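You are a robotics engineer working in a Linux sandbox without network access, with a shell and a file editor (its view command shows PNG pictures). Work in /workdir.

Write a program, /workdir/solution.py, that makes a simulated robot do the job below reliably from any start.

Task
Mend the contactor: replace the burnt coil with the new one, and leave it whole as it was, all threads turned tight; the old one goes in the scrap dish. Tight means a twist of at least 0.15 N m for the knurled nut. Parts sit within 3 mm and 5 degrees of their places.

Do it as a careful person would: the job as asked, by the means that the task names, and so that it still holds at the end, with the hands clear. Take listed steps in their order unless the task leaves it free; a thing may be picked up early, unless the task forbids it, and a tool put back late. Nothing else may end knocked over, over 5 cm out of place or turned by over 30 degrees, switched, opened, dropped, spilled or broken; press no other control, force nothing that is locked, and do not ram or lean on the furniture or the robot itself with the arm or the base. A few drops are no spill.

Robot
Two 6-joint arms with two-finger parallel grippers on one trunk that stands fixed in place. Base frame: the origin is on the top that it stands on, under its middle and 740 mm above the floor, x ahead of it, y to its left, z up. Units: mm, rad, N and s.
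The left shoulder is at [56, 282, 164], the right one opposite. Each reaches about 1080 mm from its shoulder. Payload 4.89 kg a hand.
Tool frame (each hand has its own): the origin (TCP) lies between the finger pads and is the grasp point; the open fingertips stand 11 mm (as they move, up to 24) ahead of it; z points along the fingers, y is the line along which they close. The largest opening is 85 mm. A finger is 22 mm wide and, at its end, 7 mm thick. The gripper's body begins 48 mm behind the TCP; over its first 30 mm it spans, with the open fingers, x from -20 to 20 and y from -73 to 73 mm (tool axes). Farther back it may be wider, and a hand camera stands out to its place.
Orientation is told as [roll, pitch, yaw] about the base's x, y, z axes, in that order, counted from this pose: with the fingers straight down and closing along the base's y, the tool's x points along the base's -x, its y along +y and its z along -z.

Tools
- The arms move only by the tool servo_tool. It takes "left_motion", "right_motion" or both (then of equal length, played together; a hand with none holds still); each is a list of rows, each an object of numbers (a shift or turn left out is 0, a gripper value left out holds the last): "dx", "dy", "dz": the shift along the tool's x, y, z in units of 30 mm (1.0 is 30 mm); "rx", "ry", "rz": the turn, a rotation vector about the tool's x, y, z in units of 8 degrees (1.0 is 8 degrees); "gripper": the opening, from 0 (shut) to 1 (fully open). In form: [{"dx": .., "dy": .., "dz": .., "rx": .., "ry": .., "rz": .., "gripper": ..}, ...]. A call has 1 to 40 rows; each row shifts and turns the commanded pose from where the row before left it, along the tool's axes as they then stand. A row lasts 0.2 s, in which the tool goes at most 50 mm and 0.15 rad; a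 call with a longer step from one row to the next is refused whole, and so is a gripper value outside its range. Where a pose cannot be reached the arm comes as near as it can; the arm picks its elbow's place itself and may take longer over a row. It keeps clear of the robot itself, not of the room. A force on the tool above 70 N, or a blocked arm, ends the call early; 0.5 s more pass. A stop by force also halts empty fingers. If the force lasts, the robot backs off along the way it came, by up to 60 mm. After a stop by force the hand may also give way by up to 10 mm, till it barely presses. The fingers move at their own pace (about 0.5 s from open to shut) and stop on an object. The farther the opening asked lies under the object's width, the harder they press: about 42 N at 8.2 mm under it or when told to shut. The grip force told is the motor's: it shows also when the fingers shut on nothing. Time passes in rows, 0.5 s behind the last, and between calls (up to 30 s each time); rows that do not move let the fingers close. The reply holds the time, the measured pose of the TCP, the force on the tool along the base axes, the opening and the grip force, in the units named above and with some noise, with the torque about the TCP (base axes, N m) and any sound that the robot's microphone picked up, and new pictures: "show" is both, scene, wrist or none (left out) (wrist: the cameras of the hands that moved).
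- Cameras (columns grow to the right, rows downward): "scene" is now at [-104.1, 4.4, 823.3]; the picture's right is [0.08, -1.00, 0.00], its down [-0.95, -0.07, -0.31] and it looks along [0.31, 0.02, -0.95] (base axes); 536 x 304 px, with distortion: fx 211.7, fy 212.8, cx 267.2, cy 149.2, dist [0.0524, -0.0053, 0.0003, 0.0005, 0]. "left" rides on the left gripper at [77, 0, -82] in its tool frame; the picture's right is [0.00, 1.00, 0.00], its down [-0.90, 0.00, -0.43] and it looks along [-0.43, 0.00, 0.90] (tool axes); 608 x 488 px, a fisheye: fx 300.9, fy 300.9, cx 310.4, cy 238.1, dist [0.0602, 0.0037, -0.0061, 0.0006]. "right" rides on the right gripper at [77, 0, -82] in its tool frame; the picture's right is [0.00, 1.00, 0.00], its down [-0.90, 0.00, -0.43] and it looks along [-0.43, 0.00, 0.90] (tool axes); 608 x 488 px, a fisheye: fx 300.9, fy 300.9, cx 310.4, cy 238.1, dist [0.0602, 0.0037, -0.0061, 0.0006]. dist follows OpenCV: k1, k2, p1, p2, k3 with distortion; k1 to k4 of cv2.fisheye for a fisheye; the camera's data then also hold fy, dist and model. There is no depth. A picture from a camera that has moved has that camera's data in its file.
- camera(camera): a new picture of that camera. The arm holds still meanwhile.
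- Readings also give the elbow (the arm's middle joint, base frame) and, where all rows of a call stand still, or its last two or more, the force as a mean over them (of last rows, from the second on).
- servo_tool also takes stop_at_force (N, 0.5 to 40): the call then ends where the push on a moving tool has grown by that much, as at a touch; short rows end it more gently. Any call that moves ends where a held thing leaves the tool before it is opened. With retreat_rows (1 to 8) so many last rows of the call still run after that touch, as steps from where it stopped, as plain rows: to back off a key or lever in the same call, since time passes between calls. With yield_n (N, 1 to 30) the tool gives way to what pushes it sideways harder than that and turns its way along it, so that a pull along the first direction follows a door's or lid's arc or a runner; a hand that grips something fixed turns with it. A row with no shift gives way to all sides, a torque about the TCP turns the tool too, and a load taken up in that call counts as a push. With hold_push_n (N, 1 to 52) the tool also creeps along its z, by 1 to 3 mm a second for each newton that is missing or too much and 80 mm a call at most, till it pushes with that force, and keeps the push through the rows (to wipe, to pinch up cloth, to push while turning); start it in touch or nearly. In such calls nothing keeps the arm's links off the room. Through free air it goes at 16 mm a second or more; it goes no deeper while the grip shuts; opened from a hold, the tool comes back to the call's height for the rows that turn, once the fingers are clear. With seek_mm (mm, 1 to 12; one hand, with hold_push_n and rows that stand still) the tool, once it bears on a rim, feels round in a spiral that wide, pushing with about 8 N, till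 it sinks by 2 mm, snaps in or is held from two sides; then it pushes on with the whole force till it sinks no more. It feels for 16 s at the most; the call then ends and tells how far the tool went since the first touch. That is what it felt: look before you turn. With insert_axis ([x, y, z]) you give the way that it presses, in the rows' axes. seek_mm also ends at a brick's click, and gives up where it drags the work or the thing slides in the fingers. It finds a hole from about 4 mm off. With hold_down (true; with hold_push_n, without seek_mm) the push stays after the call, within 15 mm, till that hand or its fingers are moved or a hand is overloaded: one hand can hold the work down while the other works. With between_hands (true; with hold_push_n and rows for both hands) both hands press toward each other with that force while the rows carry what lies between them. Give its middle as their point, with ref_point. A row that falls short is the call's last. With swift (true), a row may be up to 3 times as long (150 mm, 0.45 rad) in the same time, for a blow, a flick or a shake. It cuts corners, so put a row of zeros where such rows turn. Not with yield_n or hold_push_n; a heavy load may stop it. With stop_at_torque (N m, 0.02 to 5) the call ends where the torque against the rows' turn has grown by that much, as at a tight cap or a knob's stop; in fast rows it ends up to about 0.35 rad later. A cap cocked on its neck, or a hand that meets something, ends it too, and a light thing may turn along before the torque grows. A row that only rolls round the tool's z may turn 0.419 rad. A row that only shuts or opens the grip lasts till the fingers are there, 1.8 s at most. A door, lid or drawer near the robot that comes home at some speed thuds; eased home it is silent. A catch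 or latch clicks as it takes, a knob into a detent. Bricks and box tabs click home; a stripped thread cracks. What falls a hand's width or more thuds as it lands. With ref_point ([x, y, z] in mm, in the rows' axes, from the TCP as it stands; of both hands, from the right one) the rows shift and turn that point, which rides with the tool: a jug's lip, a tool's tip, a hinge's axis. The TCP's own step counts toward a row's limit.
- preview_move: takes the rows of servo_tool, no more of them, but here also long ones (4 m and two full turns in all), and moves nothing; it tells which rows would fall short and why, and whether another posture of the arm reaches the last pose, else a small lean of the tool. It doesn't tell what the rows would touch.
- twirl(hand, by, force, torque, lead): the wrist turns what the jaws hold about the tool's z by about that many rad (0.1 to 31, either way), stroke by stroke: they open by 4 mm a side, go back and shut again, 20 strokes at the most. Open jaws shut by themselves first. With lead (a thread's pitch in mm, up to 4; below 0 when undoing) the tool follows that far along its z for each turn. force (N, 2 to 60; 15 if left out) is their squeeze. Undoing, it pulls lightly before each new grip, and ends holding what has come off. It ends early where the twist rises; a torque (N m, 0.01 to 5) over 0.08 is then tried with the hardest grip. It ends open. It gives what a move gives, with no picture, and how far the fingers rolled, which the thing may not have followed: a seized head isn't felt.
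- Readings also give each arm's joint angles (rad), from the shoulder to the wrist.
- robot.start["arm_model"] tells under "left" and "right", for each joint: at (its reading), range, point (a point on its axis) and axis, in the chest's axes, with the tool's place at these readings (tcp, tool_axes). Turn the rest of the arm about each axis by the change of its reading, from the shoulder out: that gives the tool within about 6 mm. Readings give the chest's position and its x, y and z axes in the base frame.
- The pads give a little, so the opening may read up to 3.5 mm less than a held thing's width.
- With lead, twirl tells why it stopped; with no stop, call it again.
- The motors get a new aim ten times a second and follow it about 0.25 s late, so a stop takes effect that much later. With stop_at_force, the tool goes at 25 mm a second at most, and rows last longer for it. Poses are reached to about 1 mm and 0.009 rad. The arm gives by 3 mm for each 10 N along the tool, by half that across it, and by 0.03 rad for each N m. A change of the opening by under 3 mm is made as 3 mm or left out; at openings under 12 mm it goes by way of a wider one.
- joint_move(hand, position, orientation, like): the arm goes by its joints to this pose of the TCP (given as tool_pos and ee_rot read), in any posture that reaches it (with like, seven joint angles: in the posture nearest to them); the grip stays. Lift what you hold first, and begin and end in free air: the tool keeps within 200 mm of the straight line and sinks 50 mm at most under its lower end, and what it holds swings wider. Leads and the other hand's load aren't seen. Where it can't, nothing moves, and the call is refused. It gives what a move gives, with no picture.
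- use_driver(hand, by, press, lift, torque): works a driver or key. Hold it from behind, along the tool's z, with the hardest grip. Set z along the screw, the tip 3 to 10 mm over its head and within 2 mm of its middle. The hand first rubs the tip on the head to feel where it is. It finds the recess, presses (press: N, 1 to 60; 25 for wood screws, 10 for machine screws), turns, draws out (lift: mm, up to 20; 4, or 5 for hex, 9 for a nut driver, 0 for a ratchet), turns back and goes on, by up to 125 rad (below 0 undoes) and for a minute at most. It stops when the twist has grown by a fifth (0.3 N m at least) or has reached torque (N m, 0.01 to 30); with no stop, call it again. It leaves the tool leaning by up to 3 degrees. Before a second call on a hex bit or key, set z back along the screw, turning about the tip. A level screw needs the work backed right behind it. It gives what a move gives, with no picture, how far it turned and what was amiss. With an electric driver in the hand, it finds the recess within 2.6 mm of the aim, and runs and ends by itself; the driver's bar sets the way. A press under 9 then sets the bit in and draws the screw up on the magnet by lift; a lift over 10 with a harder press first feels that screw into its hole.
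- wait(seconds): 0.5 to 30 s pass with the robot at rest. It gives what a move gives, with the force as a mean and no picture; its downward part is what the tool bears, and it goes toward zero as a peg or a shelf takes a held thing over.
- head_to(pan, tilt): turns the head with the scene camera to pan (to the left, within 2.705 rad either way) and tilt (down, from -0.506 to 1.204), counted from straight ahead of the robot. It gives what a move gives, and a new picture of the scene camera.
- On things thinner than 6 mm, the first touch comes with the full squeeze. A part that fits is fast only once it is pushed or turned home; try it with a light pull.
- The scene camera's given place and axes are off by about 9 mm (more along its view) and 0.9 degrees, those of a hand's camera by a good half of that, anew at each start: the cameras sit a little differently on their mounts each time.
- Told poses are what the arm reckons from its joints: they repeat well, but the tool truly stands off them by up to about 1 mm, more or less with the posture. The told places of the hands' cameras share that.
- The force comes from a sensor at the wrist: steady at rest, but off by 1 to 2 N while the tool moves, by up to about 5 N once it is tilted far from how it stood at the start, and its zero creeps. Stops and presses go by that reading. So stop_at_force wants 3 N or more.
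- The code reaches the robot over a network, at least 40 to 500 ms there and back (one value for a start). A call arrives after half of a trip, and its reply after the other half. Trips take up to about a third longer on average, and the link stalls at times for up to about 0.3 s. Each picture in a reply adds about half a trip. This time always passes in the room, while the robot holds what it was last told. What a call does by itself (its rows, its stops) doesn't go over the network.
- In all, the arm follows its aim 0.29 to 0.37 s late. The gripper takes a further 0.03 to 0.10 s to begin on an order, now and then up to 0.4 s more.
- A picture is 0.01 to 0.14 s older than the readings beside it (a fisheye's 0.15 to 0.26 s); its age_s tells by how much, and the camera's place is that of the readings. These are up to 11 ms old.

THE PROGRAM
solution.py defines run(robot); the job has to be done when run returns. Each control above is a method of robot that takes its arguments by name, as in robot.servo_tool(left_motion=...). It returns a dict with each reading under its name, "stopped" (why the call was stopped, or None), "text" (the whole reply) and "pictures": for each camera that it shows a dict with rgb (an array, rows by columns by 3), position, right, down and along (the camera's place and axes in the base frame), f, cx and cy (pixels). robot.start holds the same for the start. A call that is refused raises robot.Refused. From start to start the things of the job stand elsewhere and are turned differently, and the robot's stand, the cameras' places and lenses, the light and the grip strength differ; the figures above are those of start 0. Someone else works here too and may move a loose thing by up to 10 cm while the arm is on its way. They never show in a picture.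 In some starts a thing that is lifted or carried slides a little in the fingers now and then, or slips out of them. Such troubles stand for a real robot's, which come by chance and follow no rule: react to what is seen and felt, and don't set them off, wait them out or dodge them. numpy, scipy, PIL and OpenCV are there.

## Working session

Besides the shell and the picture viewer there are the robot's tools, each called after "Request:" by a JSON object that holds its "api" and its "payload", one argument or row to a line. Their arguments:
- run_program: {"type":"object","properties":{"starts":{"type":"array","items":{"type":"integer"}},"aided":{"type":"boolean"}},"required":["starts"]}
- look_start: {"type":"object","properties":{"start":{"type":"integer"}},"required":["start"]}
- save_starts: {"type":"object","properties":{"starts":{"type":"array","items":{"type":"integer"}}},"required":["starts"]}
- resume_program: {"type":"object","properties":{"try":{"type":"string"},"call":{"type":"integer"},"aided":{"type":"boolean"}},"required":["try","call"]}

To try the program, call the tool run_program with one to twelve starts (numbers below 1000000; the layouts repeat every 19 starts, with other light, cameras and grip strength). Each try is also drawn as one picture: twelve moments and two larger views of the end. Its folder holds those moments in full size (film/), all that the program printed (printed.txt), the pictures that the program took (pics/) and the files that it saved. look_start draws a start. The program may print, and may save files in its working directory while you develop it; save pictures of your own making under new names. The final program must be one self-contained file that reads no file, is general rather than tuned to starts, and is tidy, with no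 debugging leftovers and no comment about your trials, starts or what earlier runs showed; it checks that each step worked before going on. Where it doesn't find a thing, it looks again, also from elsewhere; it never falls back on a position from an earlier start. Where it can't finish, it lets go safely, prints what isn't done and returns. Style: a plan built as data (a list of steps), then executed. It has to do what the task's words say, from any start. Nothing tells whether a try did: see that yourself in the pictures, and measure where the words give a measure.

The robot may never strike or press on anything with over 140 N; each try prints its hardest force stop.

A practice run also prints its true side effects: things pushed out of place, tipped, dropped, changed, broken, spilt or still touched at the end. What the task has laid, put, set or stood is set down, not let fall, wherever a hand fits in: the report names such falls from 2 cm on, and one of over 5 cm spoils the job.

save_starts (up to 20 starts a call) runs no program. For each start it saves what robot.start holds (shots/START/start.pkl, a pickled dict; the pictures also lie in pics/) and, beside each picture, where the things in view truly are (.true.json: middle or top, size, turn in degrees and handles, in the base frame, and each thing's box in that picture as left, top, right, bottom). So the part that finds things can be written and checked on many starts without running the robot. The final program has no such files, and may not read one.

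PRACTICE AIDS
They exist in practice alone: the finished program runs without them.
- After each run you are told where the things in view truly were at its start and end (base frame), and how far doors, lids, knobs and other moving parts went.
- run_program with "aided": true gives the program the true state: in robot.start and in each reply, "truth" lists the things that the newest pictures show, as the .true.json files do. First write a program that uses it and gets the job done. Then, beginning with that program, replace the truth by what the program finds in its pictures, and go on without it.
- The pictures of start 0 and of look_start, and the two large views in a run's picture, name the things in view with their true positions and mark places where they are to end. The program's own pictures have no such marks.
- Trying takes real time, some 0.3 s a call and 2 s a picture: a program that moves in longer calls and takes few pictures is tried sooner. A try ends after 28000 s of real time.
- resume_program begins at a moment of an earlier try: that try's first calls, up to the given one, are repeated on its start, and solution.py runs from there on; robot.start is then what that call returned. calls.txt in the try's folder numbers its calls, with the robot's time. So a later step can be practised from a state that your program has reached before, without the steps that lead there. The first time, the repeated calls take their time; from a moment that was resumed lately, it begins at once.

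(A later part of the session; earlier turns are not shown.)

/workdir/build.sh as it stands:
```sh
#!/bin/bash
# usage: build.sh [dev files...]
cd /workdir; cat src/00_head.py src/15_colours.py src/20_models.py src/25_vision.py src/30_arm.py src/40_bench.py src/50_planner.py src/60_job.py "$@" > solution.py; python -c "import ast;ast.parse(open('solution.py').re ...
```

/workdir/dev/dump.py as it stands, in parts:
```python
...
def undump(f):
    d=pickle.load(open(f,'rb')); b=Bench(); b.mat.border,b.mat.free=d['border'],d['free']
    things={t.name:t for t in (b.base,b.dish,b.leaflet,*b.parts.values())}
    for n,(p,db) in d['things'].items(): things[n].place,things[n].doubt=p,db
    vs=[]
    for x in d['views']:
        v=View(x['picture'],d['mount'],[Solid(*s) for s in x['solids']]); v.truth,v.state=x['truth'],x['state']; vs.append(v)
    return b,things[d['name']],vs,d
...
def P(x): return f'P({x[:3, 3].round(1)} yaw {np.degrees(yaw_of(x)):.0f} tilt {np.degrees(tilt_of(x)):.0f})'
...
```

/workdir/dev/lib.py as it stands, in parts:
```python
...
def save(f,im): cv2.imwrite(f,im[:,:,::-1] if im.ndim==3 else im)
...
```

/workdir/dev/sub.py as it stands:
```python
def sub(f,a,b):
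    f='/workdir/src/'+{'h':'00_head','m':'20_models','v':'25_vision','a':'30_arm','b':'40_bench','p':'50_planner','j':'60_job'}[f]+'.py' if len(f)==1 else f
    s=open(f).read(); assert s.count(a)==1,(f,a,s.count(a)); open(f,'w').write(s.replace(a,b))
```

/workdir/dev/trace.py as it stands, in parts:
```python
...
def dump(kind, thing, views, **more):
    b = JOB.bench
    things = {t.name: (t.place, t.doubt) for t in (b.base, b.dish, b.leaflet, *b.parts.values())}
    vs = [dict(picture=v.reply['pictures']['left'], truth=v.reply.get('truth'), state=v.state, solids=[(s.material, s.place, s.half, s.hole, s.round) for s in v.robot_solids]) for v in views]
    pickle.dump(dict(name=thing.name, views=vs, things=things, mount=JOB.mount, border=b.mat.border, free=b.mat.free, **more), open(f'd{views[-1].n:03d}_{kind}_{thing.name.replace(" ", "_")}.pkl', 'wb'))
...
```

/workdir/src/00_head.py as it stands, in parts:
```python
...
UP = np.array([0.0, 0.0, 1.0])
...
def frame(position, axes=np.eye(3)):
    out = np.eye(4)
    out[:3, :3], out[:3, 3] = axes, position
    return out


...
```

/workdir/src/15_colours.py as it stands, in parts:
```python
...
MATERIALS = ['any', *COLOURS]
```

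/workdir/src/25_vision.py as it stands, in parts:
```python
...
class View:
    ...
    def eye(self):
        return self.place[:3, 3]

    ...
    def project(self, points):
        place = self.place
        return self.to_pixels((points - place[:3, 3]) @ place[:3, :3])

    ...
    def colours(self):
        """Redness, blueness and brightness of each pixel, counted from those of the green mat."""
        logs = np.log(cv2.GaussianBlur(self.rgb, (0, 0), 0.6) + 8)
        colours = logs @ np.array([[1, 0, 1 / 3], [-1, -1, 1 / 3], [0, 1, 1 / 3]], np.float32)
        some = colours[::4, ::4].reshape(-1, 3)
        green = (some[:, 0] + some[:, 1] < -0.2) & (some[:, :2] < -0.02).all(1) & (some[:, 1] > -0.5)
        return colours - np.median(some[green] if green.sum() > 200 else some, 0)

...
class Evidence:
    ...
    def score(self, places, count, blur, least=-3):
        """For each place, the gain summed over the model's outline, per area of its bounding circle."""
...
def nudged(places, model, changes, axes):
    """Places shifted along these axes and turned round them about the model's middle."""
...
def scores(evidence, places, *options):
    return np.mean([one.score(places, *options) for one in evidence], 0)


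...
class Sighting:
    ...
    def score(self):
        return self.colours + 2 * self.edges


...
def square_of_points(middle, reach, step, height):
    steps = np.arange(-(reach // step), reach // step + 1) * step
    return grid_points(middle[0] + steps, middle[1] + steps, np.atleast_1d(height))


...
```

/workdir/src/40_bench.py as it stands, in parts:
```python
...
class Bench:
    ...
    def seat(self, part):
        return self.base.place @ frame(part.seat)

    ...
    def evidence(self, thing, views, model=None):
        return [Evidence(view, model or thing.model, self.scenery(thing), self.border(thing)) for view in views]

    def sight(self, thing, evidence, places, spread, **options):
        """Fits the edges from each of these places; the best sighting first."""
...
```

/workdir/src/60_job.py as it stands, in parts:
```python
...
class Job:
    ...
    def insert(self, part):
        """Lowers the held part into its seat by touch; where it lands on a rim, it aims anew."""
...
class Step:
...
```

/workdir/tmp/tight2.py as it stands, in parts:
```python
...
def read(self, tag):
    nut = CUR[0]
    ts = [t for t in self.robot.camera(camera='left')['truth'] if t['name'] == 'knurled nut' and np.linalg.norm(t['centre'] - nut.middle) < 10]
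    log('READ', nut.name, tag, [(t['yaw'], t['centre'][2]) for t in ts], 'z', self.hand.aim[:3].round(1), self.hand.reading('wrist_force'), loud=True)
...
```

```bash
cd /workdir && cat dev/dump.py; cat src/25_vision.py
```

```text
exec(open('/workdir/dev/lib.py').read())
for _f in ['30_arm','40_bench','50_planner']:
    exec(compile(open(f'/workdir/src/{_f}.py').read(),_f,'exec'))
np.set_printoptions(suppress=True, linewidth=200, precision=2)
TN = {'near nut': 'knurled nut', 'far nut': 'knurled nut', 'cover': 'contactor cover', 'leaflet': 'contactor leaflet'}
def undump(f):
    d=pickle.load(open(f,'rb')); b=Bench(); b.mat.border,b.mat.free=d['border'],d['free']
    things={t.name:t for t in (b.base,b.dish,b.leaflet,*b.parts.values())}
    for n,(p,db) in d['things'].items(): things[n].place,things[n].doubt=p,db
    vs=[]
    for x in d['views']:
        v=View(x['picture'],d['mount'],[Solid(*s) for s in x['solids']]); v.truth,v.state=x['truth'],x['state']; vs.append(v)
    return b,things[d['name']],vs,d
def truth_of(th,vs,near=None):
    ts=[t for v in vs for t in v.truth or [] if t['name']==TN.get(th.name,th.name)]
    return min(ts,key=lambda t:np.linalg.norm(t['centre']-(th.middle if near is None else near))) if ts else None
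def P(x): return f'P({x[:3, 3].round(1)} yaw {np.degrees(yaw_of(x)):.0f} tilt {np.degrees(tilt_of(x)):.0f})'
def full(v,g=.7): return (255*(v.rgb/255)**g).astype(np.uint8)[::-1,::-1].copy()

# ---------------------------------------------------------------- seeing

def rigid(change):
    return frame(change[:3], Rotation.from_rotvec(change[3:6]).as_matrix())


def sample(image, pixels):
    """Values of an image between its pixels, for a table of pixels."""
    pixels = pixels.astype(np.float32)
    return cv2.remap(image, pixels[..., 0], pixels[..., 1], cv2.INTER_LINEAR, borderMode=cv2.BORDER_REPLICATE)


class View:
    """A picture of a hand camera, with what is known of the robot in it."""

    def __init__(self, picture, mount, robot_solids):
        self.rgb = picture['rgb'].astype(np.float32)
        self.height, self.width = self.rgb.shape[:2]
        self.focus, self.middle = np.array([picture['f'], picture['fy']]), np.array([picture['cx'], picture['cy']])
        self.bend = np.r_[picture['dist'][::-1], 1.0]
        self.told, self.mount, self.robot_solids = camera_frame(picture), mount, robot_solids
        self.matches = {}

    @property
    def place(self):
        return self.told @ rigid(self.mount)

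    @property
    def eye(self):
        return self.place[:3, 3]

    def to_pixels(self, local):
        radius = np.hypot(local[..., 0], local[..., 1]) + 1e-9
        angle = np.minimum(np.arctan2(radius, local[..., 2]), 1.5)
        scale = angle * np.polyval(self.bend.astype(angle.dtype), angle * angle) / radius
        return local[..., :2] * scale[..., None] * self.focus.astype(angle.dtype) + self.middle.astype(angle.dtype)

    def project(self, points):
        place = self.place
        return self.to_pixels((points - place[:3, 3]) @ place[:3, :3])

    def rays(self, pixels):
        out = (pixels - self.middle) / self.focus
        radius = np.hypot(*out.T) + 1e-9
        angles = np.linspace(0, 1.5, 300)
        angle = np.interp(radius, angles * np.polyval(self.bend, angles ** 2), angles)
        return np.c_[out * (np.sin(angle) / radius)[:, None], np.cos(angle)] @ self.place[:3, :3].T

    def inside(self, pixels):
        return ((pixels > 3).all(-1) & (pixels < [self.width - 4, self.height - 4]).all(-1)
                & (np.linalg.norm(pixels - self.middle, axis=-1) < 1.08 * self.focus[0]))

    @cached_property
    def colours(self):
        """Redness, blueness and brightness of each pixel, counted from those of the green mat."""
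        logs = np.log(cv2.GaussianBlur(self.rgb, (0, 0), 0.6) + 8)
        colours = logs @ np.array([[1, 0, 1 / 3], [-1, -1, 1 / 3], [0, 1, 1 / 3]], np.float32)
        some = colours[::4, ::4].reshape(-1, 3)
        green = (some[:, 0] + some[:, 1] < -0.2) & (some[:, :2] < -0.02).all(1) & (some[:, 1] > -0.5)
        return colours - np.median(some[green] if green.sum() > 200 else some, 0)

    def match(self, material):
        """For each pixel, the log odds that it shows this material rather than just anything."""
        if material not in self.matches:
            odds = np.full((self.height, self.width), 0.0 if material == 'any' else 0.02, np.float32)
            for share, *numbers in COLOURS.get(material, ()):
                middle, spread = np.float32(numbers[:3]), np.float32(numbers[3:])
                miss = (((self.colours - middle) / spread) ** 2).sum(-1)
                odds += share * 0.03 / spread.prod() * (1 + miss / 6) ** -4.5
            self.matches[material] = odds if material == 'any' else np.log(odds)
        return self.matches[material]

    def trace(self, pixels, solids, mat):
        """The depth and the material of what these pixels should show."""
        solids = [s for s in solids if s.material != 'mat'] + self.robot_solids
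        eye, rays = self.eye, self.rays(pixels)
        depth, index = cast(solids, eye, rays)
        materials = np.array([MATERIALS.index(s.material) for s in solids] + [0])[index]
        floor = eye[2] / np.maximum(-rays[:, 2], 1e-3)
        on_mat = (index < 0) & self.inside(pixels)
        if mat is not None:
            on_mat &= ((eye + floor[:, None] * rays)[:, :2] @ mat[:, :2].T + mat[:, 2]).max(1) < 0
        materials[on_mat] = MATERIALS.index('mat')
        return np.where(self.inside(pixels), np.minimum(depth, floor + 20), 0), materials


class Evidence:
    """What a view says for a model standing somewhere before the things that are known."""

    def __init__(self, view, model, solids, mat):
        self.view, self.model = view, model
        size = (view.width, view.height)
        columns, rows = np.meshgrid(np.arange(view.width // 4) * 4 + 1.5, np.arange(view.height // 4) * 4 + 1.5)
        depth, behind = (v.reshape(rows.shape) for v in view.trace(np.c_[columns.ravel(), rows.ravel()], solids, mat))
        self.depth = cv2.resize(depth.astype(np.float32), size, interpolation=cv2.INTER_NEAREST)

        def region(index):
            mask = cv2.resize((behind == index).astype(np.uint8), size, interpolation=cv2.INTER_NEAREST)
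            return cv2.dilate(mask, np.ones((5, 5), np.uint8)) > 0
        known = np.max([np.where(region(i), view.match(MATERIALS[i]), -9) for i in np.unique(behind)], 0)
        best = np.where(region(0), 0, 3).astype(np.float32)
        self.used = np.unique(model.skin[2])
        self.gains = []
        for material in (MATERIALS[index] for index in self.used):
            if material == 'mat':
                gain = np.clip(view.match('mat'), -3, 0) * region(MATERIALS.index('mat'))
            else:
                gain = np.clip(view.match(material) - np.maximum(known, -2), -3, best)
            self.gains.append(gain.astype(np.float32))
        self.blurred = {}

    def score(self, places, count, blur, least=-3):
        """For each place, the gain summed over the model's outline, per area of its bounding circle."""
        view, model = self.view, self.model
        points, normals, materials, seen = model.skin
        blur *= view.focus[0] / np.median(np.linalg.norm(places[:, :3, 3] - view.eye, axis=1))
        blur = 2 * int(2 ** np.round(np.log2(max(blur, 0.5)))) + 1
        if (blur, least) not in self.blurred:
            self.blurred[blur, least] = np.array([cv2.blur(gain.clip(least), (blur, blur)) for gain in self.gains])
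        share = len(points) / min(count, len(points))
        points, normals = np.float32(points[:count]), np.float32(normals[:count])
        layer = np.searchsorted(self.used, materials[:count])
        scores = []
        for some in np.array_split(np.linalg.inv(view.place) @ places, len(places) * count // 200000 + 1):
            axes, shift = np.float32(some[:, :3, :3]), np.float32(some[:, :3, 3])
            local = points @ axes.transpose(0, 2, 1) + shift[:, None]
            eyes = -(shift[:, None] @ axes)[:, 0]
            run = np.sqrt((local * local).sum(-1))
            facing = np.maximum(eyes @ normals.T - (points * normals).sum(1), 0) / run
            facing *= seen[np.argmax((eyes - model.middle) @ DIRECTIONS.T, 1), :count]
            pixels = np.rint(view.to_pixels(local)).astype(np.int32)
            column, row = np.clip(pixels[..., 0], 0, view.width - 1), np.clip(pixels[..., 1], 0, view.height - 1)
            facing *= run < self.depth[row, column] + 6
            scores.append((facing * self.blurred[blur, least][layer, row, column]).sum(1))
        return np.concatenate(scores) * share / (100 * PI)


def edge_points(view, model, place, solids, mat):
    """The model's edges that the view should show: points, normals in the picture, materials on both sides."""
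    eye = carry(np.linalg.inv(place), view.eye)
    spacing = np.clip(np.linalg.norm(eye) / 100, 1.2, 6)
    points, directions = (np.vstack(column) for column in zip(
        *[solid.edges(eye, spacing) for solid in model.solids if solid.material != 'mat']))
    pixels = view.project(carry(place, points))
    along = view.project(carry(place, points + 0.1 * directions)) - pixels
    length = np.linalg.norm(along, axis=1)
    normals = along[:, ::-1] * [1, -1] / (length[:, None] + 1e-9)
    run = np.linalg.norm(points - eye, axis=1)
    probes = (pixels + np.array([-1.8, -0.3, 0.3, 1.8])[:, None, None] * normals).reshape(-1, 2)
    depth, materials = (v.reshape(4, -1) for v in view.trace(probes, model.at(place) + solids, mat))
    keep = (np.abs(depth[1:3] - run).min(0) < 1 + run / 100) & (depth[1:3].min(0) > run - 2 - run / 80)
    keep &= (materials[0] == materials[1]) & (materials[2] == materials[3]) & (length * run > 0.04 * view.focus[0])
    steps = np.diff(depth[..., None] * view.rays(probes).reshape(4, -1, 3), axis=0)
    steps /= np.linalg.norm(steps, axis=-1, keepdims=True) + 1e-9
    keep &= (materials[1] != materials[2]) | ((steps[:-1] * steps[1:]).sum(-1).min(0) < 0.97)
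    return points[keep], normals[keep], materials[1:3, keep]


def match_edges(view, pixels, normals, materials, reach):
    """For each edge point, how far along its normal the picture's edge lies, and how sure that is."""
    offsets = np.arange(-2 * reach - 4, 2 * reach + 5) / 2
    line = pixels[:, None] + offsets[:, None] * normals[:, None]
    values = sample(view.rgb, line)
    slope = np.linalg.norm(values[:, 2:] - values[:, :-2], axis=-1)[:, 2:-2]
    contrast = slope / (6 + 0.06 * values.mean(-1)[:, 3:-3])
    before, peak, after = slope[:, :-2], slope[:, 1:-1], slope[:, 2:]
    sure = (contrast ** 2 / (1 + contrast ** 2))[:, 1:-1] * (peak >= before) * (peak > after)
    for side, part in zip(materials, (line[:, :-8], line[:, 8:])):
        for index in np.unique(side):
            sure[side == index] /= 1 + np.exp(-sample(view.match(MATERIALS[index]), part[side == index]) - 1)
    best = np.arange(len(sure)), np.argmax(sure * np.exp(-(offsets[4:-4] / (reach + 1)) ** 2), 1)
    bow = 2 * peak[best] - before[best] - after[best] + 1e-6
    return offsets[4:-4][best[1]] + np.clip((after[best] - before[best]) / bow, -1, 1) / 4, sure[best]


def nudged(places, model, changes, axes):
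    """Places shifted along these axes and turned round them about the model's middle."""
    turned = Rotation.from_rotvec(changes[..., 3:6] @ axes.T).as_matrix() @ places[..., :3, :3]
    out = np.zeros(turned.shape[:-2] + (4, 4))
    out[..., :3, :3], out[..., 3, 3] = turned, 1
    out[..., :3, 3] = places[..., :3, 3] + (places[..., :3, :3] - turned) @ model.middle + changes[..., :3] @ axes.T
    return out


def fit_edges(views, model, place, spread, solids, mat, reaches=(4, 3, 2), mount=None, axes=np.eye(3)):
    """Moves a model till its edges lie on the pictures'. The spread tells how far it may shift and turn.
    Returns the place and the share of its edges that were found. If a mount is given, it is fitted too."""
    spread = np.r_[spread, MOUNT_SPREAD * (mount is not None)]
    free, change, found = np.flatnonzero(spread), np.zeros(12), 0.0
    if mount is not None:
        change[6:] = mount

    def apply(values):
        change[free] = values * spread[free]
        if mount is not None:
            mount[:] = change[6:]
        return nudged(place, model, change, axes)
    values = change[free] / spread[free]
    for reach in reaches:
        now, pairs = apply(values), []
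        for view in views:
            points, normals, materials = edge_points(view, model, now, solids, mat)
            if len(points) > 5:
                pixels = view.project(carry(now, points))
                offsets, sure = match_edges(view, pixels, normals, materials, reach)
                pairs.append((view, points, normals, pixels + offsets[:, None] * normals, sure,
                              np.where(materials[0] == materials[1], 0.3, 1)))
        if not pairs:
            return place, 0.0
        sure, worth = (np.concatenate([pair[i] for pair in pairs]) for i in (4, 5))

        def misses(values):
            now = apply(values)
            return np.concatenate([((view.project(carry(now, points)) - goals) * normals).sum(1)
                                   for view, points, normals, goals, *_ in pairs])
        miss = misses(values)
        slopes = np.transpose([misses(values + 0.01 * unit) - miss for unit in np.eye(len(free))]) * 100
        step = np.zeros(len(free))
        for scale in np.geomspace(reach, reach / 3, 6):
            weighed = slopes.T * sure * worth / (1 + ((miss + slopes @ step) / scale) ** 2) ** 2
            step = -np.linalg.solve(weighed @ slopes + np.eye(len(free)), weighed @ miss + values)
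        values = values + step
        found = (sure * worth * np.exp(-((miss + slopes @ step) / 1.2) ** 2)).sum() / (worth.sum() + 10)
    return apply(values), found


def apart(places, model, limit, count):
    """The indices of the first places that each put the model somewhere else."""
    marks = places[:, None, :3, 3] + (model.middle + model.radius * 0.6 * np.eye(3)[2 * model.round:]) \
        @ places[:, :3, :3].transpose(0, 2, 1)
    left, chosen = np.arange(len(places)), []
    while len(left) and len(chosen) < count:
        chosen.append(left[0])
        left = left[np.linalg.norm(marks[left] - marks[left[0]], axis=-1).max(1) > limit]
    return chosen


def scores(evidence, places, *options):
    return np.mean([one.score(places, *options) for one in evidence], 0)


def climb(evidence, places, spread, count):
    """From so many of the most promising places, climbs to those that the evidence speaks for most."""
    model, chance, step = evidence[0].model, np.random.default_rng(0), max(spread[:3])
    order = np.argsort(-scores(evidence, places, 200, step))[:3000]
    places = places[order[apart(places[order], model, 1.5 * step, count)]]
    for shrink in 0.72 ** np.arange(9):
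        changes = chance.normal(size=(len(places), 32, 6)) * spread * shrink
        changes[:, 0] = 0
        tries = nudged(np.repeat(places, 32, 0), model, changes.reshape(-1, 6), np.eye(3))
        score = scores(evidence, tries, 900, step * shrink / 2).reshape(-1, 32)
        order = np.argsort(-score.max(1))
        places = tries[order * 32 + score.argmax(1)[order]]
        places = places[apart(places, model, 2.5, max(int(count * shrink ** 0.6), 4))]
    return places


@dataclass
class Sighting:
    place: np.ndarray
    colours: float
    edges: float

    @property
    def score(self):
        return self.colours + 2 * self.edges


def mark_in_front(views, model, place, solids):
    """The place, turned half round if the pictures show the model's mark on its other side."""
    mark, vote = model.mark, 0.0
    for view, side in product(views if mark else (), SIGNS):
        bands = carry(place, [grid_points([side * mark.x], -side * np.linspace(0, 12, 21), z + np.linspace(-1.5, 1.5, 5))
                              for z in (mark.height, mark.plain)])
        way = view.eye - bands
        run, pixels = np.linalg.norm(way, axis=-1), view.project(bands)
        clarity = np.mean(side * way @ place[:3, 0] * view.focus[0] / run ** 2) - mark.least_pixels_per_mm
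        depth = view.trace(pixels.reshape(-1, 2), model.at(place) + solids, None)[0]
        if clarity > 0 and np.mean(np.abs(depth - run.ravel()) < 2) > 0.8:
            marked, plain = sample(view.colours, pixels)[..., 0].mean(1)
            vote -= side * clarity * np.clip((marked - plain) / mark.redder - 1, -1, 1)
    return place @ HALF_ROUND if vote < 0 else place


def lying_places(model, middles, ups, turns):
    """Places with the model's middle at each of these points, each of these of its directions up, at all turns."""
    axes = np.array([turn(angle) @ Rotation.align_vectors([UP], [up])[0].as_matrix()
                     for up in ups for angle in (turns if np.hypot(*up[:2]) or not model.round else turns[:1])])
    places = np.tile(np.eye(4), (len(middles), len(axes), 1, 1))
    places[..., :3, :3], places[..., :3, 3] = axes, np.asarray(middles)[:, None] - axes @ model.middle
    return places.reshape(-1, 4, 4)


def square_of_points(middle, reach, step, height):
    steps = np.arange(-(reach // step), reach // step + 1) * step
    return grid_points(middle[0] + steps, middle[1] + steps, np.atleast_1d(height))


class Mat:
    """Where the green mat has been seen."""
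    CELL, CORNER = 5.0, np.array([-300.0, -700.0])

    def __init__(self):
        self.free, self.blocked = np.zeros((2, 240, 300), bool)
        self.border = None

    def add(self, view):
        cells = np.dstack([*np.indices(self.free.shape) * self.CELL, np.zeros(self.free.shape)]) + [*self.CORNER, 0]
        pixels = view.project(cells)
        self.free |= ndimage.binary_opening(view.inside(pixels) & (sample(view.match('mat'), pixels) > 0),
                                            np.ones((3, 3)))
        patches = ndimage.label(self.free)[0]
        large = self.free & (np.bincount(patches.ravel()) > 400)[patches]
        if large.any():
            self.border = ConvexHull(cells[large][:, :2]).equations

    def block(self, middle, reach):
        low, high = (np.rint((middle + sign * reach - self.CORNER) / self.CELL).astype(int) for sign in SIGNS)
        self.blocked[low[0]:high[0], low[1]:high[1]] = True

    def covers(self, points):
        cells = np.rint((points[..., :2] - self.CORNER) / self.CELL).astype(int)
        cells = np.clip(cells, 0, np.subtract(self.free.shape, 1))
        return (self.free & ~self.blocked)[cells[..., 0], cells[..., 1]]


def camera_frame(picture):
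    axes = np.transpose([picture['right'], picture['down'], picture['along']])
    return frame(picture['position'], Rotation.from_matrix(axes).as_matrix())


MOUNT_SPREAD = np.array([4, 4, 8, 0.008, 0.008, 0.008])
```

```bash
cd /workdir && cat > tmp/t48.py <<'E'
exec(open('/workdir/dev/dump.py').read())
from PIL import Image
b,th,vs,d=undump('runs/031_start48/d093_locate_far_nut.pkl')
ev=b.evidence(th,vs); m=th.model
seats = nudged(b.seat(th), m, np.outer(np.arange(-1, 16, 1), np.eye(6)[2]), np.eye(3))
print(ev[0].score(seats,1500,0))
for s in seats[:9]:
    x=b.sight(th,ev,[s],[0.35,0.35,2,0,0,0])[0]; print(s[2,3],P(x.place),round(x.colours,2),round(x.edges,2))
v=vs[0]; c=v.project(th.middle).astype(int)
im=(255*(v.rgb/255)**.7).astype(np.uint8)[max(c[1]-90,0):c[1]+90,c[0]-120:c[0]+120]
mm=np.clip(ev[0].gains[0]*40+128,0,255).astype(np.uint8)[max(c[1]-90,0):c[1]+90,c[0]-120:c[0]+120]
print([MATERIALS[i] for i in ev[0].used], v.colours[c[1],c[0]], v.rgb[c[1],c[0]])
Image.fromarray(np.hstack([im,np.dstack([mm]*3)])).resize((960,360)).save('tmp/t48.png')
E
OMP_NUM_THREADS=1 python tmp/t48.py; cat src/15_colours.py
```

```text
[ 0.3   0.29  0.28  0.29  0.29  0.29  0.23  0.18  0.12  0.06  0.   -0.09 -0.12 -0.18 -0.24 -0.31 -0.35]
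84.99999999999999 P([291.2  20.6  84.6] yaw -0 tilt 0) 0.28 0.14
85.99999999999999 P([291.   20.9  90.1] yaw -0 tilt 0) 0.26 0.59
86.99999999999999 P([291.   20.8  90.2] yaw -0 tilt 0) 0.26 0.6
87.99999999999999 P([291.   20.8  90.2] yaw -0 tilt 0) 0.26 0.59
88.99999999999999 P([291.   20.8  90.3] yaw -0 tilt 0) 0.26 0.59
89.99999999999999 P([291.   20.8  90.4] yaw -0 tilt 0) 0.27 0.59
90.99999999999999 P([291.1  20.7  90.4] yaw -0 tilt 0) 0.27 0.59
91.99999999999999 P([291.1  20.7  90.5] yaw -0 tilt 0) 0.27 0.59
92.99999999999999 P([291.1  20.7  90.6] yaw -0 tilt 0) 0.26 0.59
['dark'] [ 0.22  0.19 -0.08] [114. 115. 124.]

# Each material's colours as (share, redness, blueness, brightness, and the spreads of these three).
COLOURS = {
    'mat': [(0.85, 0, 0, 0, 0.022, 0.022, 0.17), (0.1, 0.02, -0.03, -0.35, 0.035, 0.04, 0.25),
            (0.05, 0.08, 0.06, 0.35, 0.04, 0.03, 0.2)],
    'white': [(0.8, 0.22, 0.14, 0.54, 0.035, 0.035, 0.2), (0.2, 0.2, 0.11, 0.1, 0.045, 0.05, 0.28)],
    'paper': [(1, 0.22, 0.14, 0.3, 0.05, 0.05, 0.5)],
    'plate': [(1, 0.23, 0.14, 0.13, 0.035, 0.04, 0.26)],
    'dark': [(0.8, 0.22, 0.17, -0.66, 0.035, 0.04, 0.3), (0.2, 0.18, 0.12, -1.1, 0.07, 0.06, 0.4)],
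    'black': [(1, 0.21, 0.13, -1.5, 0.07, 0.07, 0.7)],
    'iron': [(0.75, 0.2, 0.18, -0.7, 0.045, 0.05, 0.42), (0.25, 0.08, 0.07, -0.65, 0.05, 0.04, 0.2)],
    'metal': [(1, 0.23, 0.13, 0, 0.06, 0.06, 0.6)],
    'orange': [(0.5, 0.72, -0.4, -0.2, 0.12, 0.14, 0.3), (0.5, 0.84, -0.68, -0.04, 0.06, 0.14, 0.2)],
    'yellow': [(0.8, 0.55, -1, -0.29, 0.06, 0.22, 0.3), (0.2, 0.49, -0.62, 0.14, 0.06, 0.2, 0.28)],
    'blue': [(0.4, -0.49, 0.77, -0.55, 0.1, 0.08, 0.3), (0.3, -0.27, 0.68, -0.9, 0.15, 0.14, 0.5),
             (0.15, -0.02, 0.46, -0.8, 0.1, 0.1, 0.7), (0.15, -0.28, 0.72, -0.05, 0.14, 0.1, 0.3)],
    'brass': [(0.65, 0.5, -0.65, -0.6, 0.07, 0.16, 0.5), (0.35, 0.37, -0.29, -0.1, 0.1, 0.2, 0.4)],
    'brown': [(0.6, 0.44, -0.03, -0.64, 0.06, 0.06, 0.33), (0.4, 0.6, -0.22, -1, 0.08, 0.11, 0.4)],
}
MATERIALS = ['any', *COLOURS]
```

View /workdir/tmp/t48.png

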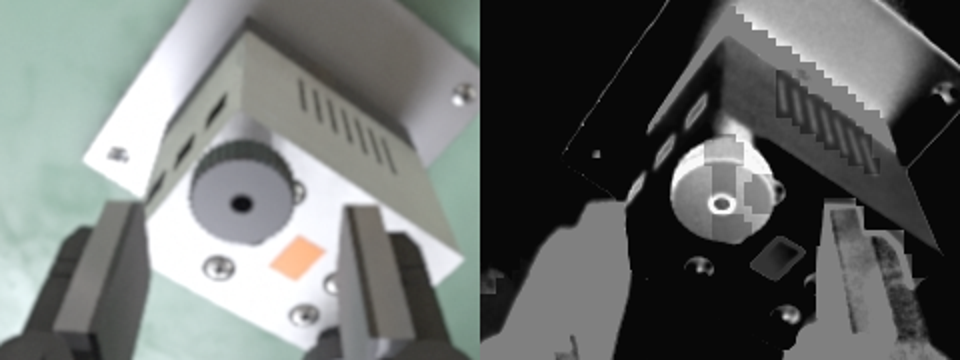

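```bash
cd /workdir && python - <<'E'
import sys; sys.path.insert(0,'dev')
from sub import sub
sub('b','''    def seated(self, part):''','''    def seats(self, part):
        """The places of a part in its seat; for a nut, those along its thread."""
        rises = np.linspace(0, self.THREAD, 3) if part.model.round else [0]
        return [self.seat(part) @ frame(rise * UP) for rise in rises]

    def seated(self, part):''')
sub('b','''            seats = nudged(self.seat(thing), model, np.outer(np.arange(-1, 16, 0.5), np.eye(6)[2]), np.eye(3))
            places, spread = seats[[np.argmax(evidence[0].score(seats, 1500, 0))]], [0.35, 0.35, 2, 0, 0, 0]
        else:
            changes = [[*point, 0, 0, 0.12 * step] for point in square_of_points([0, 0], 12, 4, 0) for step in range(-2, 3)]
''','''            places = nudged(self.seat(thing), model, np.outer(np.arange(-1, 16, 0.5), np.eye(6)[2]), np.eye(3))
            places = [places[np.argmax(scores(evidence, places, 1500, 0))], *self.seats(thing)]
            spread = [0.35, 0.35, 2, 0, 0, 0]
        else:
            changes = [[*point, 0, 0, 0.12 * step]
                       for point, step in product(square_of_points([0, 0], 12, 4, 0), range(-2, 3))]
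''')
sub('b','''            seats = [self.seat(part) @ frame(rise * UP) for rise in (np.arange(0, 6, 2.5) if model.round else [0])]
            sightings += self.sight(part, evidence, seats, [0.7''','''            sightings += self.sight(part, evidence, self.seats(part), [0.7''')
sub('j','''    Step(Job.screw_on, 'far nut', 'screw the far nut tight'),
''','''    Step(Job.screw_on, 'far nut', 'screw the far nut tight'),
    Step(Job.screw_on, 'near nut', 'go over the near nut again, now that the cover is drawn down'),
    Step(Job.screw_on, 'far nut', 'go over the far nut again'),
''')
E
./build.sh; awk 'length>120 {print FILENAME": "FNR": "length}' src/*.py; cat src/00_head.py src/50_planner.py
```

```text
1963 solution.py
src/20_models.py: 275: 122
src/25_vision.py: 274: 121
src/50_planner.py: 56: 121
src/50_planner.py: 171: 121
src/50_planner.py: 244: 132
"""Mend the contactor: take it apart, swap the burnt coil for the new one and build it up again.

Units are mm, rad and N. A pose of the tool is [x, y, z, yaw, pitch] in the base frame. A part's
frame has its origin in the middle of its foot and its y axis along the line on which it is gripped.
"""
import re
from bisect import insort
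from dataclasses import dataclass, replace
from functools import cache, cached_property
from itertools import chain, islice, pairwise, product

import cv2
import numpy as np
from scipy import ndimage
from scipy.spatial import ConvexHull
from scipy.spatial.transform import Rotation

PI = np.pi
UP = np.array([0.0, 0.0, 1.0])
TOOL_DOWN = np.diag([-1.0, 1.0, -1.0])
HALF_ROUND = np.diag([-1.0, -1.0, 1.0, 1.0])
CAMERA_AT = np.array([77.0, 0.0, -82.0])
CAMERA_ALONG = np.array([-0.43, 0.0, 0.903])
FULL_OPEN = 85.0
WRIST_TURN = 2.95


class Failure(Exception):
    """Something has not gone as planned."""


# ---------------------------------------------------------------- geometry

def turn(yaw):
    c, s = np.cos(yaw), np.sin(yaw)
    return np.array([[c, -s, 0], [s, c, 0], [0, 0, 1.0]])


def wrap(angle, period=2 * PI):
    return (angle + period / 2) % period - period / 2


def tool_axes(poses):
    poses = np.asarray(poses, float)
    return Rotation.from_euler('ZY', poses[..., 3:5]).as_matrix() @ TOOL_DOWN


def frame(position, axes=np.eye(3)):
    out = np.eye(4)
    out[:3, :3], out[:3, 3] = axes, position
    return out


def tool_frame(pose):
    return frame(pose[:3], tool_axes(pose))


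def carry(place, points):
    return np.asarray(points, float) @ place[:3, :3].T + place[:3, 3]


def yaw_of(place):
    return np.arctan2(place[1, 0], place[0, 0])


def tilt_of(place):
    return np.arccos(np.clip(place[2, 2], -1, 1))


def raised(pose, by):
    return np.asarray(pose, float) + [0, 0, by, 0, 0]


def between(start, end, shift, swing):
    """Poses from start (left out) to end, at most shift and swing apart."""
    step = np.asarray(end, float) - start
    count = int(np.ceil(max(np.linalg.norm(step[:3]) / shift, np.hypot(*step[3:]) / swing, 1)))
    return start + step * np.arange(1, count + 1)[:, None] / count


def grid_points(xs, ys, zs):
    return np.array(list(product(xs, ys, zs)), float)


def unit(vectors):
    return vectors / (np.linalg.norm(vectors, axis=-1, keepdims=True) + 1e-9)

# ---------------------------------------------------------------- planning

def best_first(options, gap_of, least, enough):
    """Of (merit, option) pairs, the options that leave a gap, the best first; wider gaps count up to enough."""
    waiting = []
    for merit, option in sorted(options, key=lambda pair: -pair[0]):
        while waiting and waiting[-1][0] >= merit + enough:
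            yield waiting.pop()[1]
        gap = gap_of(option)
        if gap >= least:
            insort(waiting, (merit + min(gap, enough), option), key=lambda pair: pair[0])
    yield from (option for _, option in reversed(waiting))


def lowest(points, pitch):
    """The height of the lowest of these points of the tool frame, counted from the TCP."""
    return (points @ tool_axes([0, 0, 0, 0, pitch])[2]).min()


@dataclass
class Grasp:
    pose: np.ndarray
    opening: float
    width: float
    hold: np.ndarray
    swing: float = 0.0          # the change of pitch that stands the part up, or brings it nearer to that
    straight: bool = False      # whether the part can go into its seat in this grip


class Planner:
    """Finds clear ways, viewpoints, grasps and free places."""
    HOVER = 36.0
    RISES = (0, 15, 30, 45, 60, 85, 120, 170, 240, -50, -100, -150)
    PITCHES = (0, 0.3, -0.3, 0.55, -0.55, 0.75, -0.75, 0.95, 1.1)

    def __init__(self, hand, idle, bench):
        self.hand, self.idle, self.bench = hand, idle, bench
        self.chance = np.random.default_rng(0)
        self.failed = []

    def obstacles(self, without=None):
        return self.bench.obstacles(without or self.hand.part) + [solid.grown(15) for solid in self.idle.shoulder()]

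    def load(self):
        """Points round the held part, in the tool frame."""
        part = self.hand.part
        if not part:
            return ()
        points = np.vstack([part.model.hull, part.model.skin[0][:150]])
        return carry(self.hand.hold, points + part.doubt * unit(points - part.model.middle))

    def in_reach(self, *poses):
        """Whether the robot itself holds these poses, which lie near each other, to be in reach."""
        aim, first = self.hand.aim, poses[0]
        lead = [np.r_[aim[:2], 350, aim[3:]], np.array([300, 0, 350, np.clip(first[3], -3, 1.5), 0]), raised(first, 120)]
        return self.hand.reaches([*lead, first + [0, 0, 1, 0, 0], *poses], len(lead) + 1)

    def first_in_reach(self, options, poses_of, what):
        for _, option in zip(range(80), options):
            if self.in_reach(*poses_of(option)):
                return option
        raise Failure(f'there is no {what}')

    def detours(self, first, last):
        """Stops to try between two poses at one height, the plainest first."""
        yield []
        base = self.bench.base
        if self.hand.part:
            for side, end in product(SIGNS, (first, last)):
                yield [np.r_[carry(base.place, side * np.array([44, 72, 0]))[:2], end[2:]]]
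        yield [np.r_[first[:3], last[3:]]]
        yield [np.r_[last[:3], first[3:]]]
        for count in (1, 2) * 8:
            stops = first + np.sort(self.chance.random((count, 5)), 0) * (last - first)
            stops[:, :2] += self.chance.normal(0, 70, (count, 2))
            stops[:, 4] *= self.chance.integers(2)
            yield list(stops)

    def way_to(self, goal, width):
        """The stops of the lowest clear way that leads up, across and down to a pose."""
        hand, obstacles, load = self.hand, self.obstacles() + [TABLE], self.load()
        start, goal = hand.aim, np.asarray(goal, float)

        def gap(*stops):
            poses = np.vstack([stops[0]] + [between(a, b, 10, 0.1) for a, b in pairwise(stops)])
            return hand.clearance(poses, width, obstacles, load).min()
        ends = [min(gap(end), 4) - 1 for end in (start, goal)]
        for least, rise in product((6, 2) if hand.part else (12, 4), self.RISES):
            first, last = (np.r_[end[:2], max(start[2], goal[2]) + rise, end[3:]] for end in (start, goal))
            if min(gap(first), gap(last)) < least or gap(start, first) < ends[0] or gap(last, goal) < ends[1]:
                continue
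            for detour in self.detours(first, last):
                way = [first, *detour, last, goal]
                way = [stop for before, stop in pairwise([start, *way]) if not np.allclose(before, stop)] or [goal]
                if gap(first, *detour, last) >= least and hand.reaches(way):
                    return way
        raise Failure(f'there is no clear way to {np.round(goal, 1)}')

    def visible(self, pose, thing):
        """The share of a thing that the camera should see from a pose."""
        eye = carry(tool_frame(pose), CAMERA_AT)
        ways = thing.middle + 0.45 * thing.model.radius * DIRECTIONS[:60:2] - eye
        depth = cast(self.bench.scenery(thing) + CAMERA_STAND, eye, unit(ways))[0]
        return np.mean(depth > np.linalg.norm(ways, axis=1) - 8)

    def viewpoint(self, thing, others=(), distance=150.0):
        """A pose from which to look at a thing, from another side than from the other poses."""
        hand, obstacles, options = self.hand, self.obstacles() + [TABLE], []
        for yaw, pitch, more in product(np.arange(12) * PI / 6, (0, 0.35, -0.25), (0, 45, 100, 170)):
            axes = tool_axes([0, 0, 0, yaw, pitch])
            eye = thing.middle - (distance + thing.model.radius + more) * axes @ CAMERA_ALONG
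            pose = hand.wound(np.r_[eye - axes @ CAMERA_AT, yaw, pitch])
            novelty = min([np.linalg.norm((tool_axes(other) - axes) @ CAMERA_ALONG) for other in others] + [0.7])
            options.append((80 * self.visible(pose, thing) + 70 * novelty - 0.15 * more - 10 * abs(pitch)
                            - 2 * abs(pose[3] - hand.aim[3]), pose))
        return self.first_in_reach(
            best_first(options, lambda pose: hand.clearance(pose, FULL_OPEN, obstacles)[0], 13, 15),
            lambda pose: [pose], f'place from which to see the {thing.name}')

    def closing_lines(self, part):
        """Lines along which the fingers may close: (merit, line, the part's axis along it or None)."""
        axes = part.place[:3, :3]
        around = [np.array([np.cos(angle), np.sin(angle), 0]) for angle in np.arange(12) * PI / 6]
        if part.model.round and abs(axes[2, 2]) > 0.98:
            return [(0, line, 1) for line in around]
        own = [(unit(np.cross(axes[:, 2], UP)), 1)] if part.model.round else zip(axes.T, range(3))
        return [(2 * (axis == 1) - 20 * abs(line[2]), sign * line, axis) for line, axis in own for sign in SIGNS
                if abs(line[2]) < 0.72] + [(-30, line, None) for line in around]

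    def swings(self, part, place, yaw, axis):
        """Changes of pitch after a grasp, as (merit, swing): they stand the part up or lay it on its side."""
        if axis not in (0, 1):
            return [(0, 0.0)]
        up = turn(-yaw) @ place[:3, 2]
        upright = -np.arctan2(up[0], up[2])
        swings = [(50, upright * (abs(upright) > 0.03)), (0, 0.0)]
        for merit, side in ((32, 1.1), (28, 1.3), (24, 1.55), (20, 1.7)) if part.model.round else ((30, PI / 2),):
            swings += [(merit, wrap(upright + sign * side)) for sign in SIGNS if abs(upright) > side + 0.4]
        return swings

    def grasp_options(self, part):
        """All ways to take a part, as (merit, grasp)."""
        model, options = part.model, []
        overlaps = (12, 9, 7, 5, 3.5) if model.round else (24, 16, 10, 6)
        for merit, line, axis in self.closing_lines(part):
            yaw, level = np.arctan2(-line[0], line[1]), unit(line * [1, 1, 0])
            pinch = carry(part.place, part.pinch * UP if axis == 1 else model.middle)
            aligned = frame(pinch, Rotation.align_vectors([level], [line])[0].as_matrix()) @ frame(-pinch) @ part.place
            width, spread = np.ptp(carry(aligned, model.hull) @ level), (part.points - pinch) @ level
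            pinch = pinch + (spread.min() + spread.max()) / 2 * level
            swings, tip = self.swings(part, aligned, yaw, axis), fingertip(width)
            for spare in (16, 9):
                opening = min(np.ptp(spread) + spare, FULL_OPEN)
                if opening < np.ptp(spread) + 4:
                    continue
                if axis == 1 and tilt_of(part.place) < 0.06:
                    backward = not model.round and line @ part.place[:3, 1] < 0
                    pose = self.hand.wound(np.r_[part.place[:3, 3] + part.grip * UP, yaw, 0])
                    hold = np.linalg.inv(tool_frame(pose)) @ part.place
                    options.append((110 - 15 * backward + 0.2 * spare - abs(pose[3]),
                                    Grasp(pose, opening, width, hold, straight=True)))
                for pitch in self.PITCHES:
                    axes = tool_axes([0, 0, 0, yaw, pitch])
                    wound = self.hand.wound(np.r_[pinch, yaw, pitch])[3]
                    face = part.face * (abs(axes[:, 2] @ aligned[:3, 2]) if model.round else 1)
                    for overlap, aside in product(overlaps, (0, 6, -6) if pitch else (0,)):
                        pose = np.r_[pinch - axes @ [aside, 0, tip + face - overlap], wound, pitch]
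                        hold = np.linalg.inv(frame(pose[:3], axes)) @ aligned
                        options += [(merit + gain + 0.2 * spare + 0.6 * overlap - 0.3 * abs(aside) - 0.5 * abs(wound)
                                     - 4 * (pitch ** 2 + (pitch + swing) ** 2), Grasp(pose, opening, width, hold, swing))
                                    for gain, swing in swings if -0.83 < pitch + swing < 1.17]
        return options

    def grasp(self, part, place, stand_up=True):
        """The best way to take a part at a place; grasps that have failed before come last."""
        hand, obstacles, part = self.hand, self.obstacles(part), replace(part, place=place)
        around = obstacles + [solid for solid in part.model.at(part.place) if solid.half.min() > 0.5]

        def gap_of(grasp):
            shut, pitch = gripper_points(round(grasp.width)), grasp.pose[4]
            if grasp.pose[2] + lowest(shut, pitch) < 1.5:
                return -1
            swung = tool_frame([0, 0, 0, 0, pitch + grasp.swing]) @ grasp.hold
            fall = carry(swung, part.model.hull)[:, 2].min() - lowest(shut, pitch + grasp.swing)
            if grasp.swing and fall > (6 if tilt_of(swung) > 0.5 else 0):
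                return -1
            gap = min(hand.clearance(grasp.pose, grasp.opening, around)[0], 9 - fall)
            if gap > 0:
                above = [raised(grasp.pose, by) for by in (10, 22, 35, 50, 70)]
                gap = min(gap, hand.clearance(above, grasp.opening, around).min(),
                          hand.clearance(grasp.pose, grasp.width, obstacles)[0])
            return gap

        def tries(grasp):
            return sum(np.linalg.norm((grasp.pose - pose) * [1, 1, 1, 40, 40]) < 8 for pose in self.failed)
        options = [(merit - 35 * tries(grasp), grasp) for merit, grasp in self.grasp_options(part)
                   if stand_up or abs(grasp.swing) < 0.5]
        return self.first_in_reach(best_first(options, gap_of, 1.5, 9), lambda grasp: [grasp.pose],
                                   f'room for the fingers round the {part.name}')

    def push_way(self, part):
        """Two poses between which the shut fingers ease a part out of a place where they cannot take it."""
        hand, obstacles, options = self.hand, self.obstacles(part) + [TABLE], []
        points = carry(part.place, part.model.skin[0])
        for yaw, depth in product(np.arange(12) * PI / 6, (20, 13, 7)):
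            ahead, tips = turn(yaw)[:, 0], points[:, 2].max() - depth
            top = points[points[:, 2] > tips]
            beyond = gaps(obstacles[:-1], (part.middle + 70 * ahead) * [1, 1, 0], 60.0)
            for back, side in product((20, 35, 50), (0, PI)):
                start = top.mean(0) + (((top - top.mean(0)) @ ahead).min() - back) * ahead
                start = hand.wound(np.r_[start[:2], tips + fingertip(0), yaw + side, 0])
                options.append((beyond + depth - 0.2 * back, (start, start + np.r_[(back + 30) * ahead, 0, 0])))

        def gap_of(way):
            return min(hand.clearance(between(*way, 8, 1), 0, obstacles).min(),
                       hand.clearance(way[0], 0, [part.bulk(part.place)])[0])
        return self.first_in_reach(best_first(options, gap_of, 2.5, 6), lambda way: way,
                                   f'room for the fingers at the {part.name}')

    def leads_on(self, part, place):
        """Whether a part at this place could be taken in the straight grip, or else be stood up."""
        try:
            grasp = self.grasp(part, place)
        except Failure:
            return False
        return grasp.straight or grasp.swing != 0

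    def free_spot(self, part, hold, pitch, near):
        """A pose of the tool that sets a part down on the mat, where it can be taken up again."""
        hand, bench, model = self.hand, self.bench, part.model
        lying = tool_frame([0, 0, 0, 0, pitch]) @ hold
        points, upright = carry(lying, model.hull), tilt_of(lying) < 0.25
        foot = np.r_[carry(lying, model.middle)[:2], points[:, 2].min()]
        radius = np.hypot(*(points - foot)[:, :2].T).max()
        obstacles = self.obstacles(part) + [other.bulk(tool_frame(other.spot) @ other.straight_hold)
                                            for other in bench.parts.values() if other.spot is not None]
        spots = square_of_points(near, 320, 16 if upright else 32, 0)
        patch = (radius + 12) * DIRECTIONS[::3] * [1, 1, 0]
        room = gaps(obstacles, spots + 3 * UP, 150.0) - radius
        usable = (room > 16) & bench.mat.covers(spots[:, None] + patch).all(1)
        aligned = 0.0 if model.round or not upright else yaw_of(bench.base.place) - yaw_of(lying)
        merits = np.minimum(room, 55) - 0.15 * np.linalg.norm((spots - near)[:, :2], axis=1)
        options = [(merit - (12 if upright else 1) * abs(angle), np.r_[spot - turn(aligned + angle) @ foot, aligned + angle, pitch])
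                   for merit, spot in zip(merits[usable], spots[usable]) for angle in np.arange(-3, 5) * PI / 4]

        def gap_of(pose):
            pose = hand.wound(pose)
            return hand.clearance([pose, raised(pose, 60)], min(2 * radius + 6, FULL_OPEN), obstacles).min()
        poses = [hand.wound(pose) for pose in islice(best_first(options, gap_of, 7, 28), 60)]
        useful = (pose for pose in poses if self.leads_on(part, model.rested(tool_frame(pose) @ hold, 0)))
        return self.first_in_reach(chain(useful, poses), lambda pose: [pose], f'free place for the {part.name}')

    def dish_spot(self):
        """A pose of the tool that sets the held part down in the middle of the dish."""
        hand, dish, options = self.hand, self.bench.dish, []
        for yaw, pitch in product(np.arange(12) * PI / 6, [hand.aim[4], 0.3, -0.3, 0.55, -0.55]):
            place = tool_frame([0, 0, 0, yaw + hand.aim[3], pitch]) @ hand.hold
            foot = np.r_[carry(place, hand.part.model.middle)[:2], carry(place, hand.part.model.hull)[:, 2].min()]
            pose = hand.wound(np.r_[dish.place[:3, 3] + Bench.DISH_FLOOR * UP - foot, yaw + hand.aim[3], pitch])
            options.append((-abs(pose[3] - hand.aim[3]) - 80 * abs(pitch - hand.aim[4]), pose))
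        obstacles = self.obstacles()
        return self.first_in_reach(
            best_first(options, lambda pose: hand.clearance([raised(pose, 12), raised(pose, 50)], hand.width + 12,
                                                            obstacles).min(), 4, 15),
            lambda pose: [pose], 'way into the dish')

    def stroke_range(self, pose):
        """The yaws between which the hand can turn freely at a nut."""
        hand = self.hand
        poses = np.tile(pose, (60, 1))
        poses[:, 3] = hand.posture(pose)['heading'][0] + np.linspace(-WRIST_TURN, WRIST_TURN, 60)
        others = [solid for solid in self.obstacles() if np.hypot(*(solid.place[:2, 3] - pose[:2])) > 45]
        for least in (12, 22):
            runs, count = ndimage.label(hand.clearance(poses, 38, others) > least)
            free = poses[runs == 1 + np.argmax(np.bincount(runs)[1:])] if count else []
            if len(free) > 8 and self.in_reach(free[0], free[-1]):
                return free[0, 3], free[-1, 3]
        raise Failure('there is no room to turn the nut')
```

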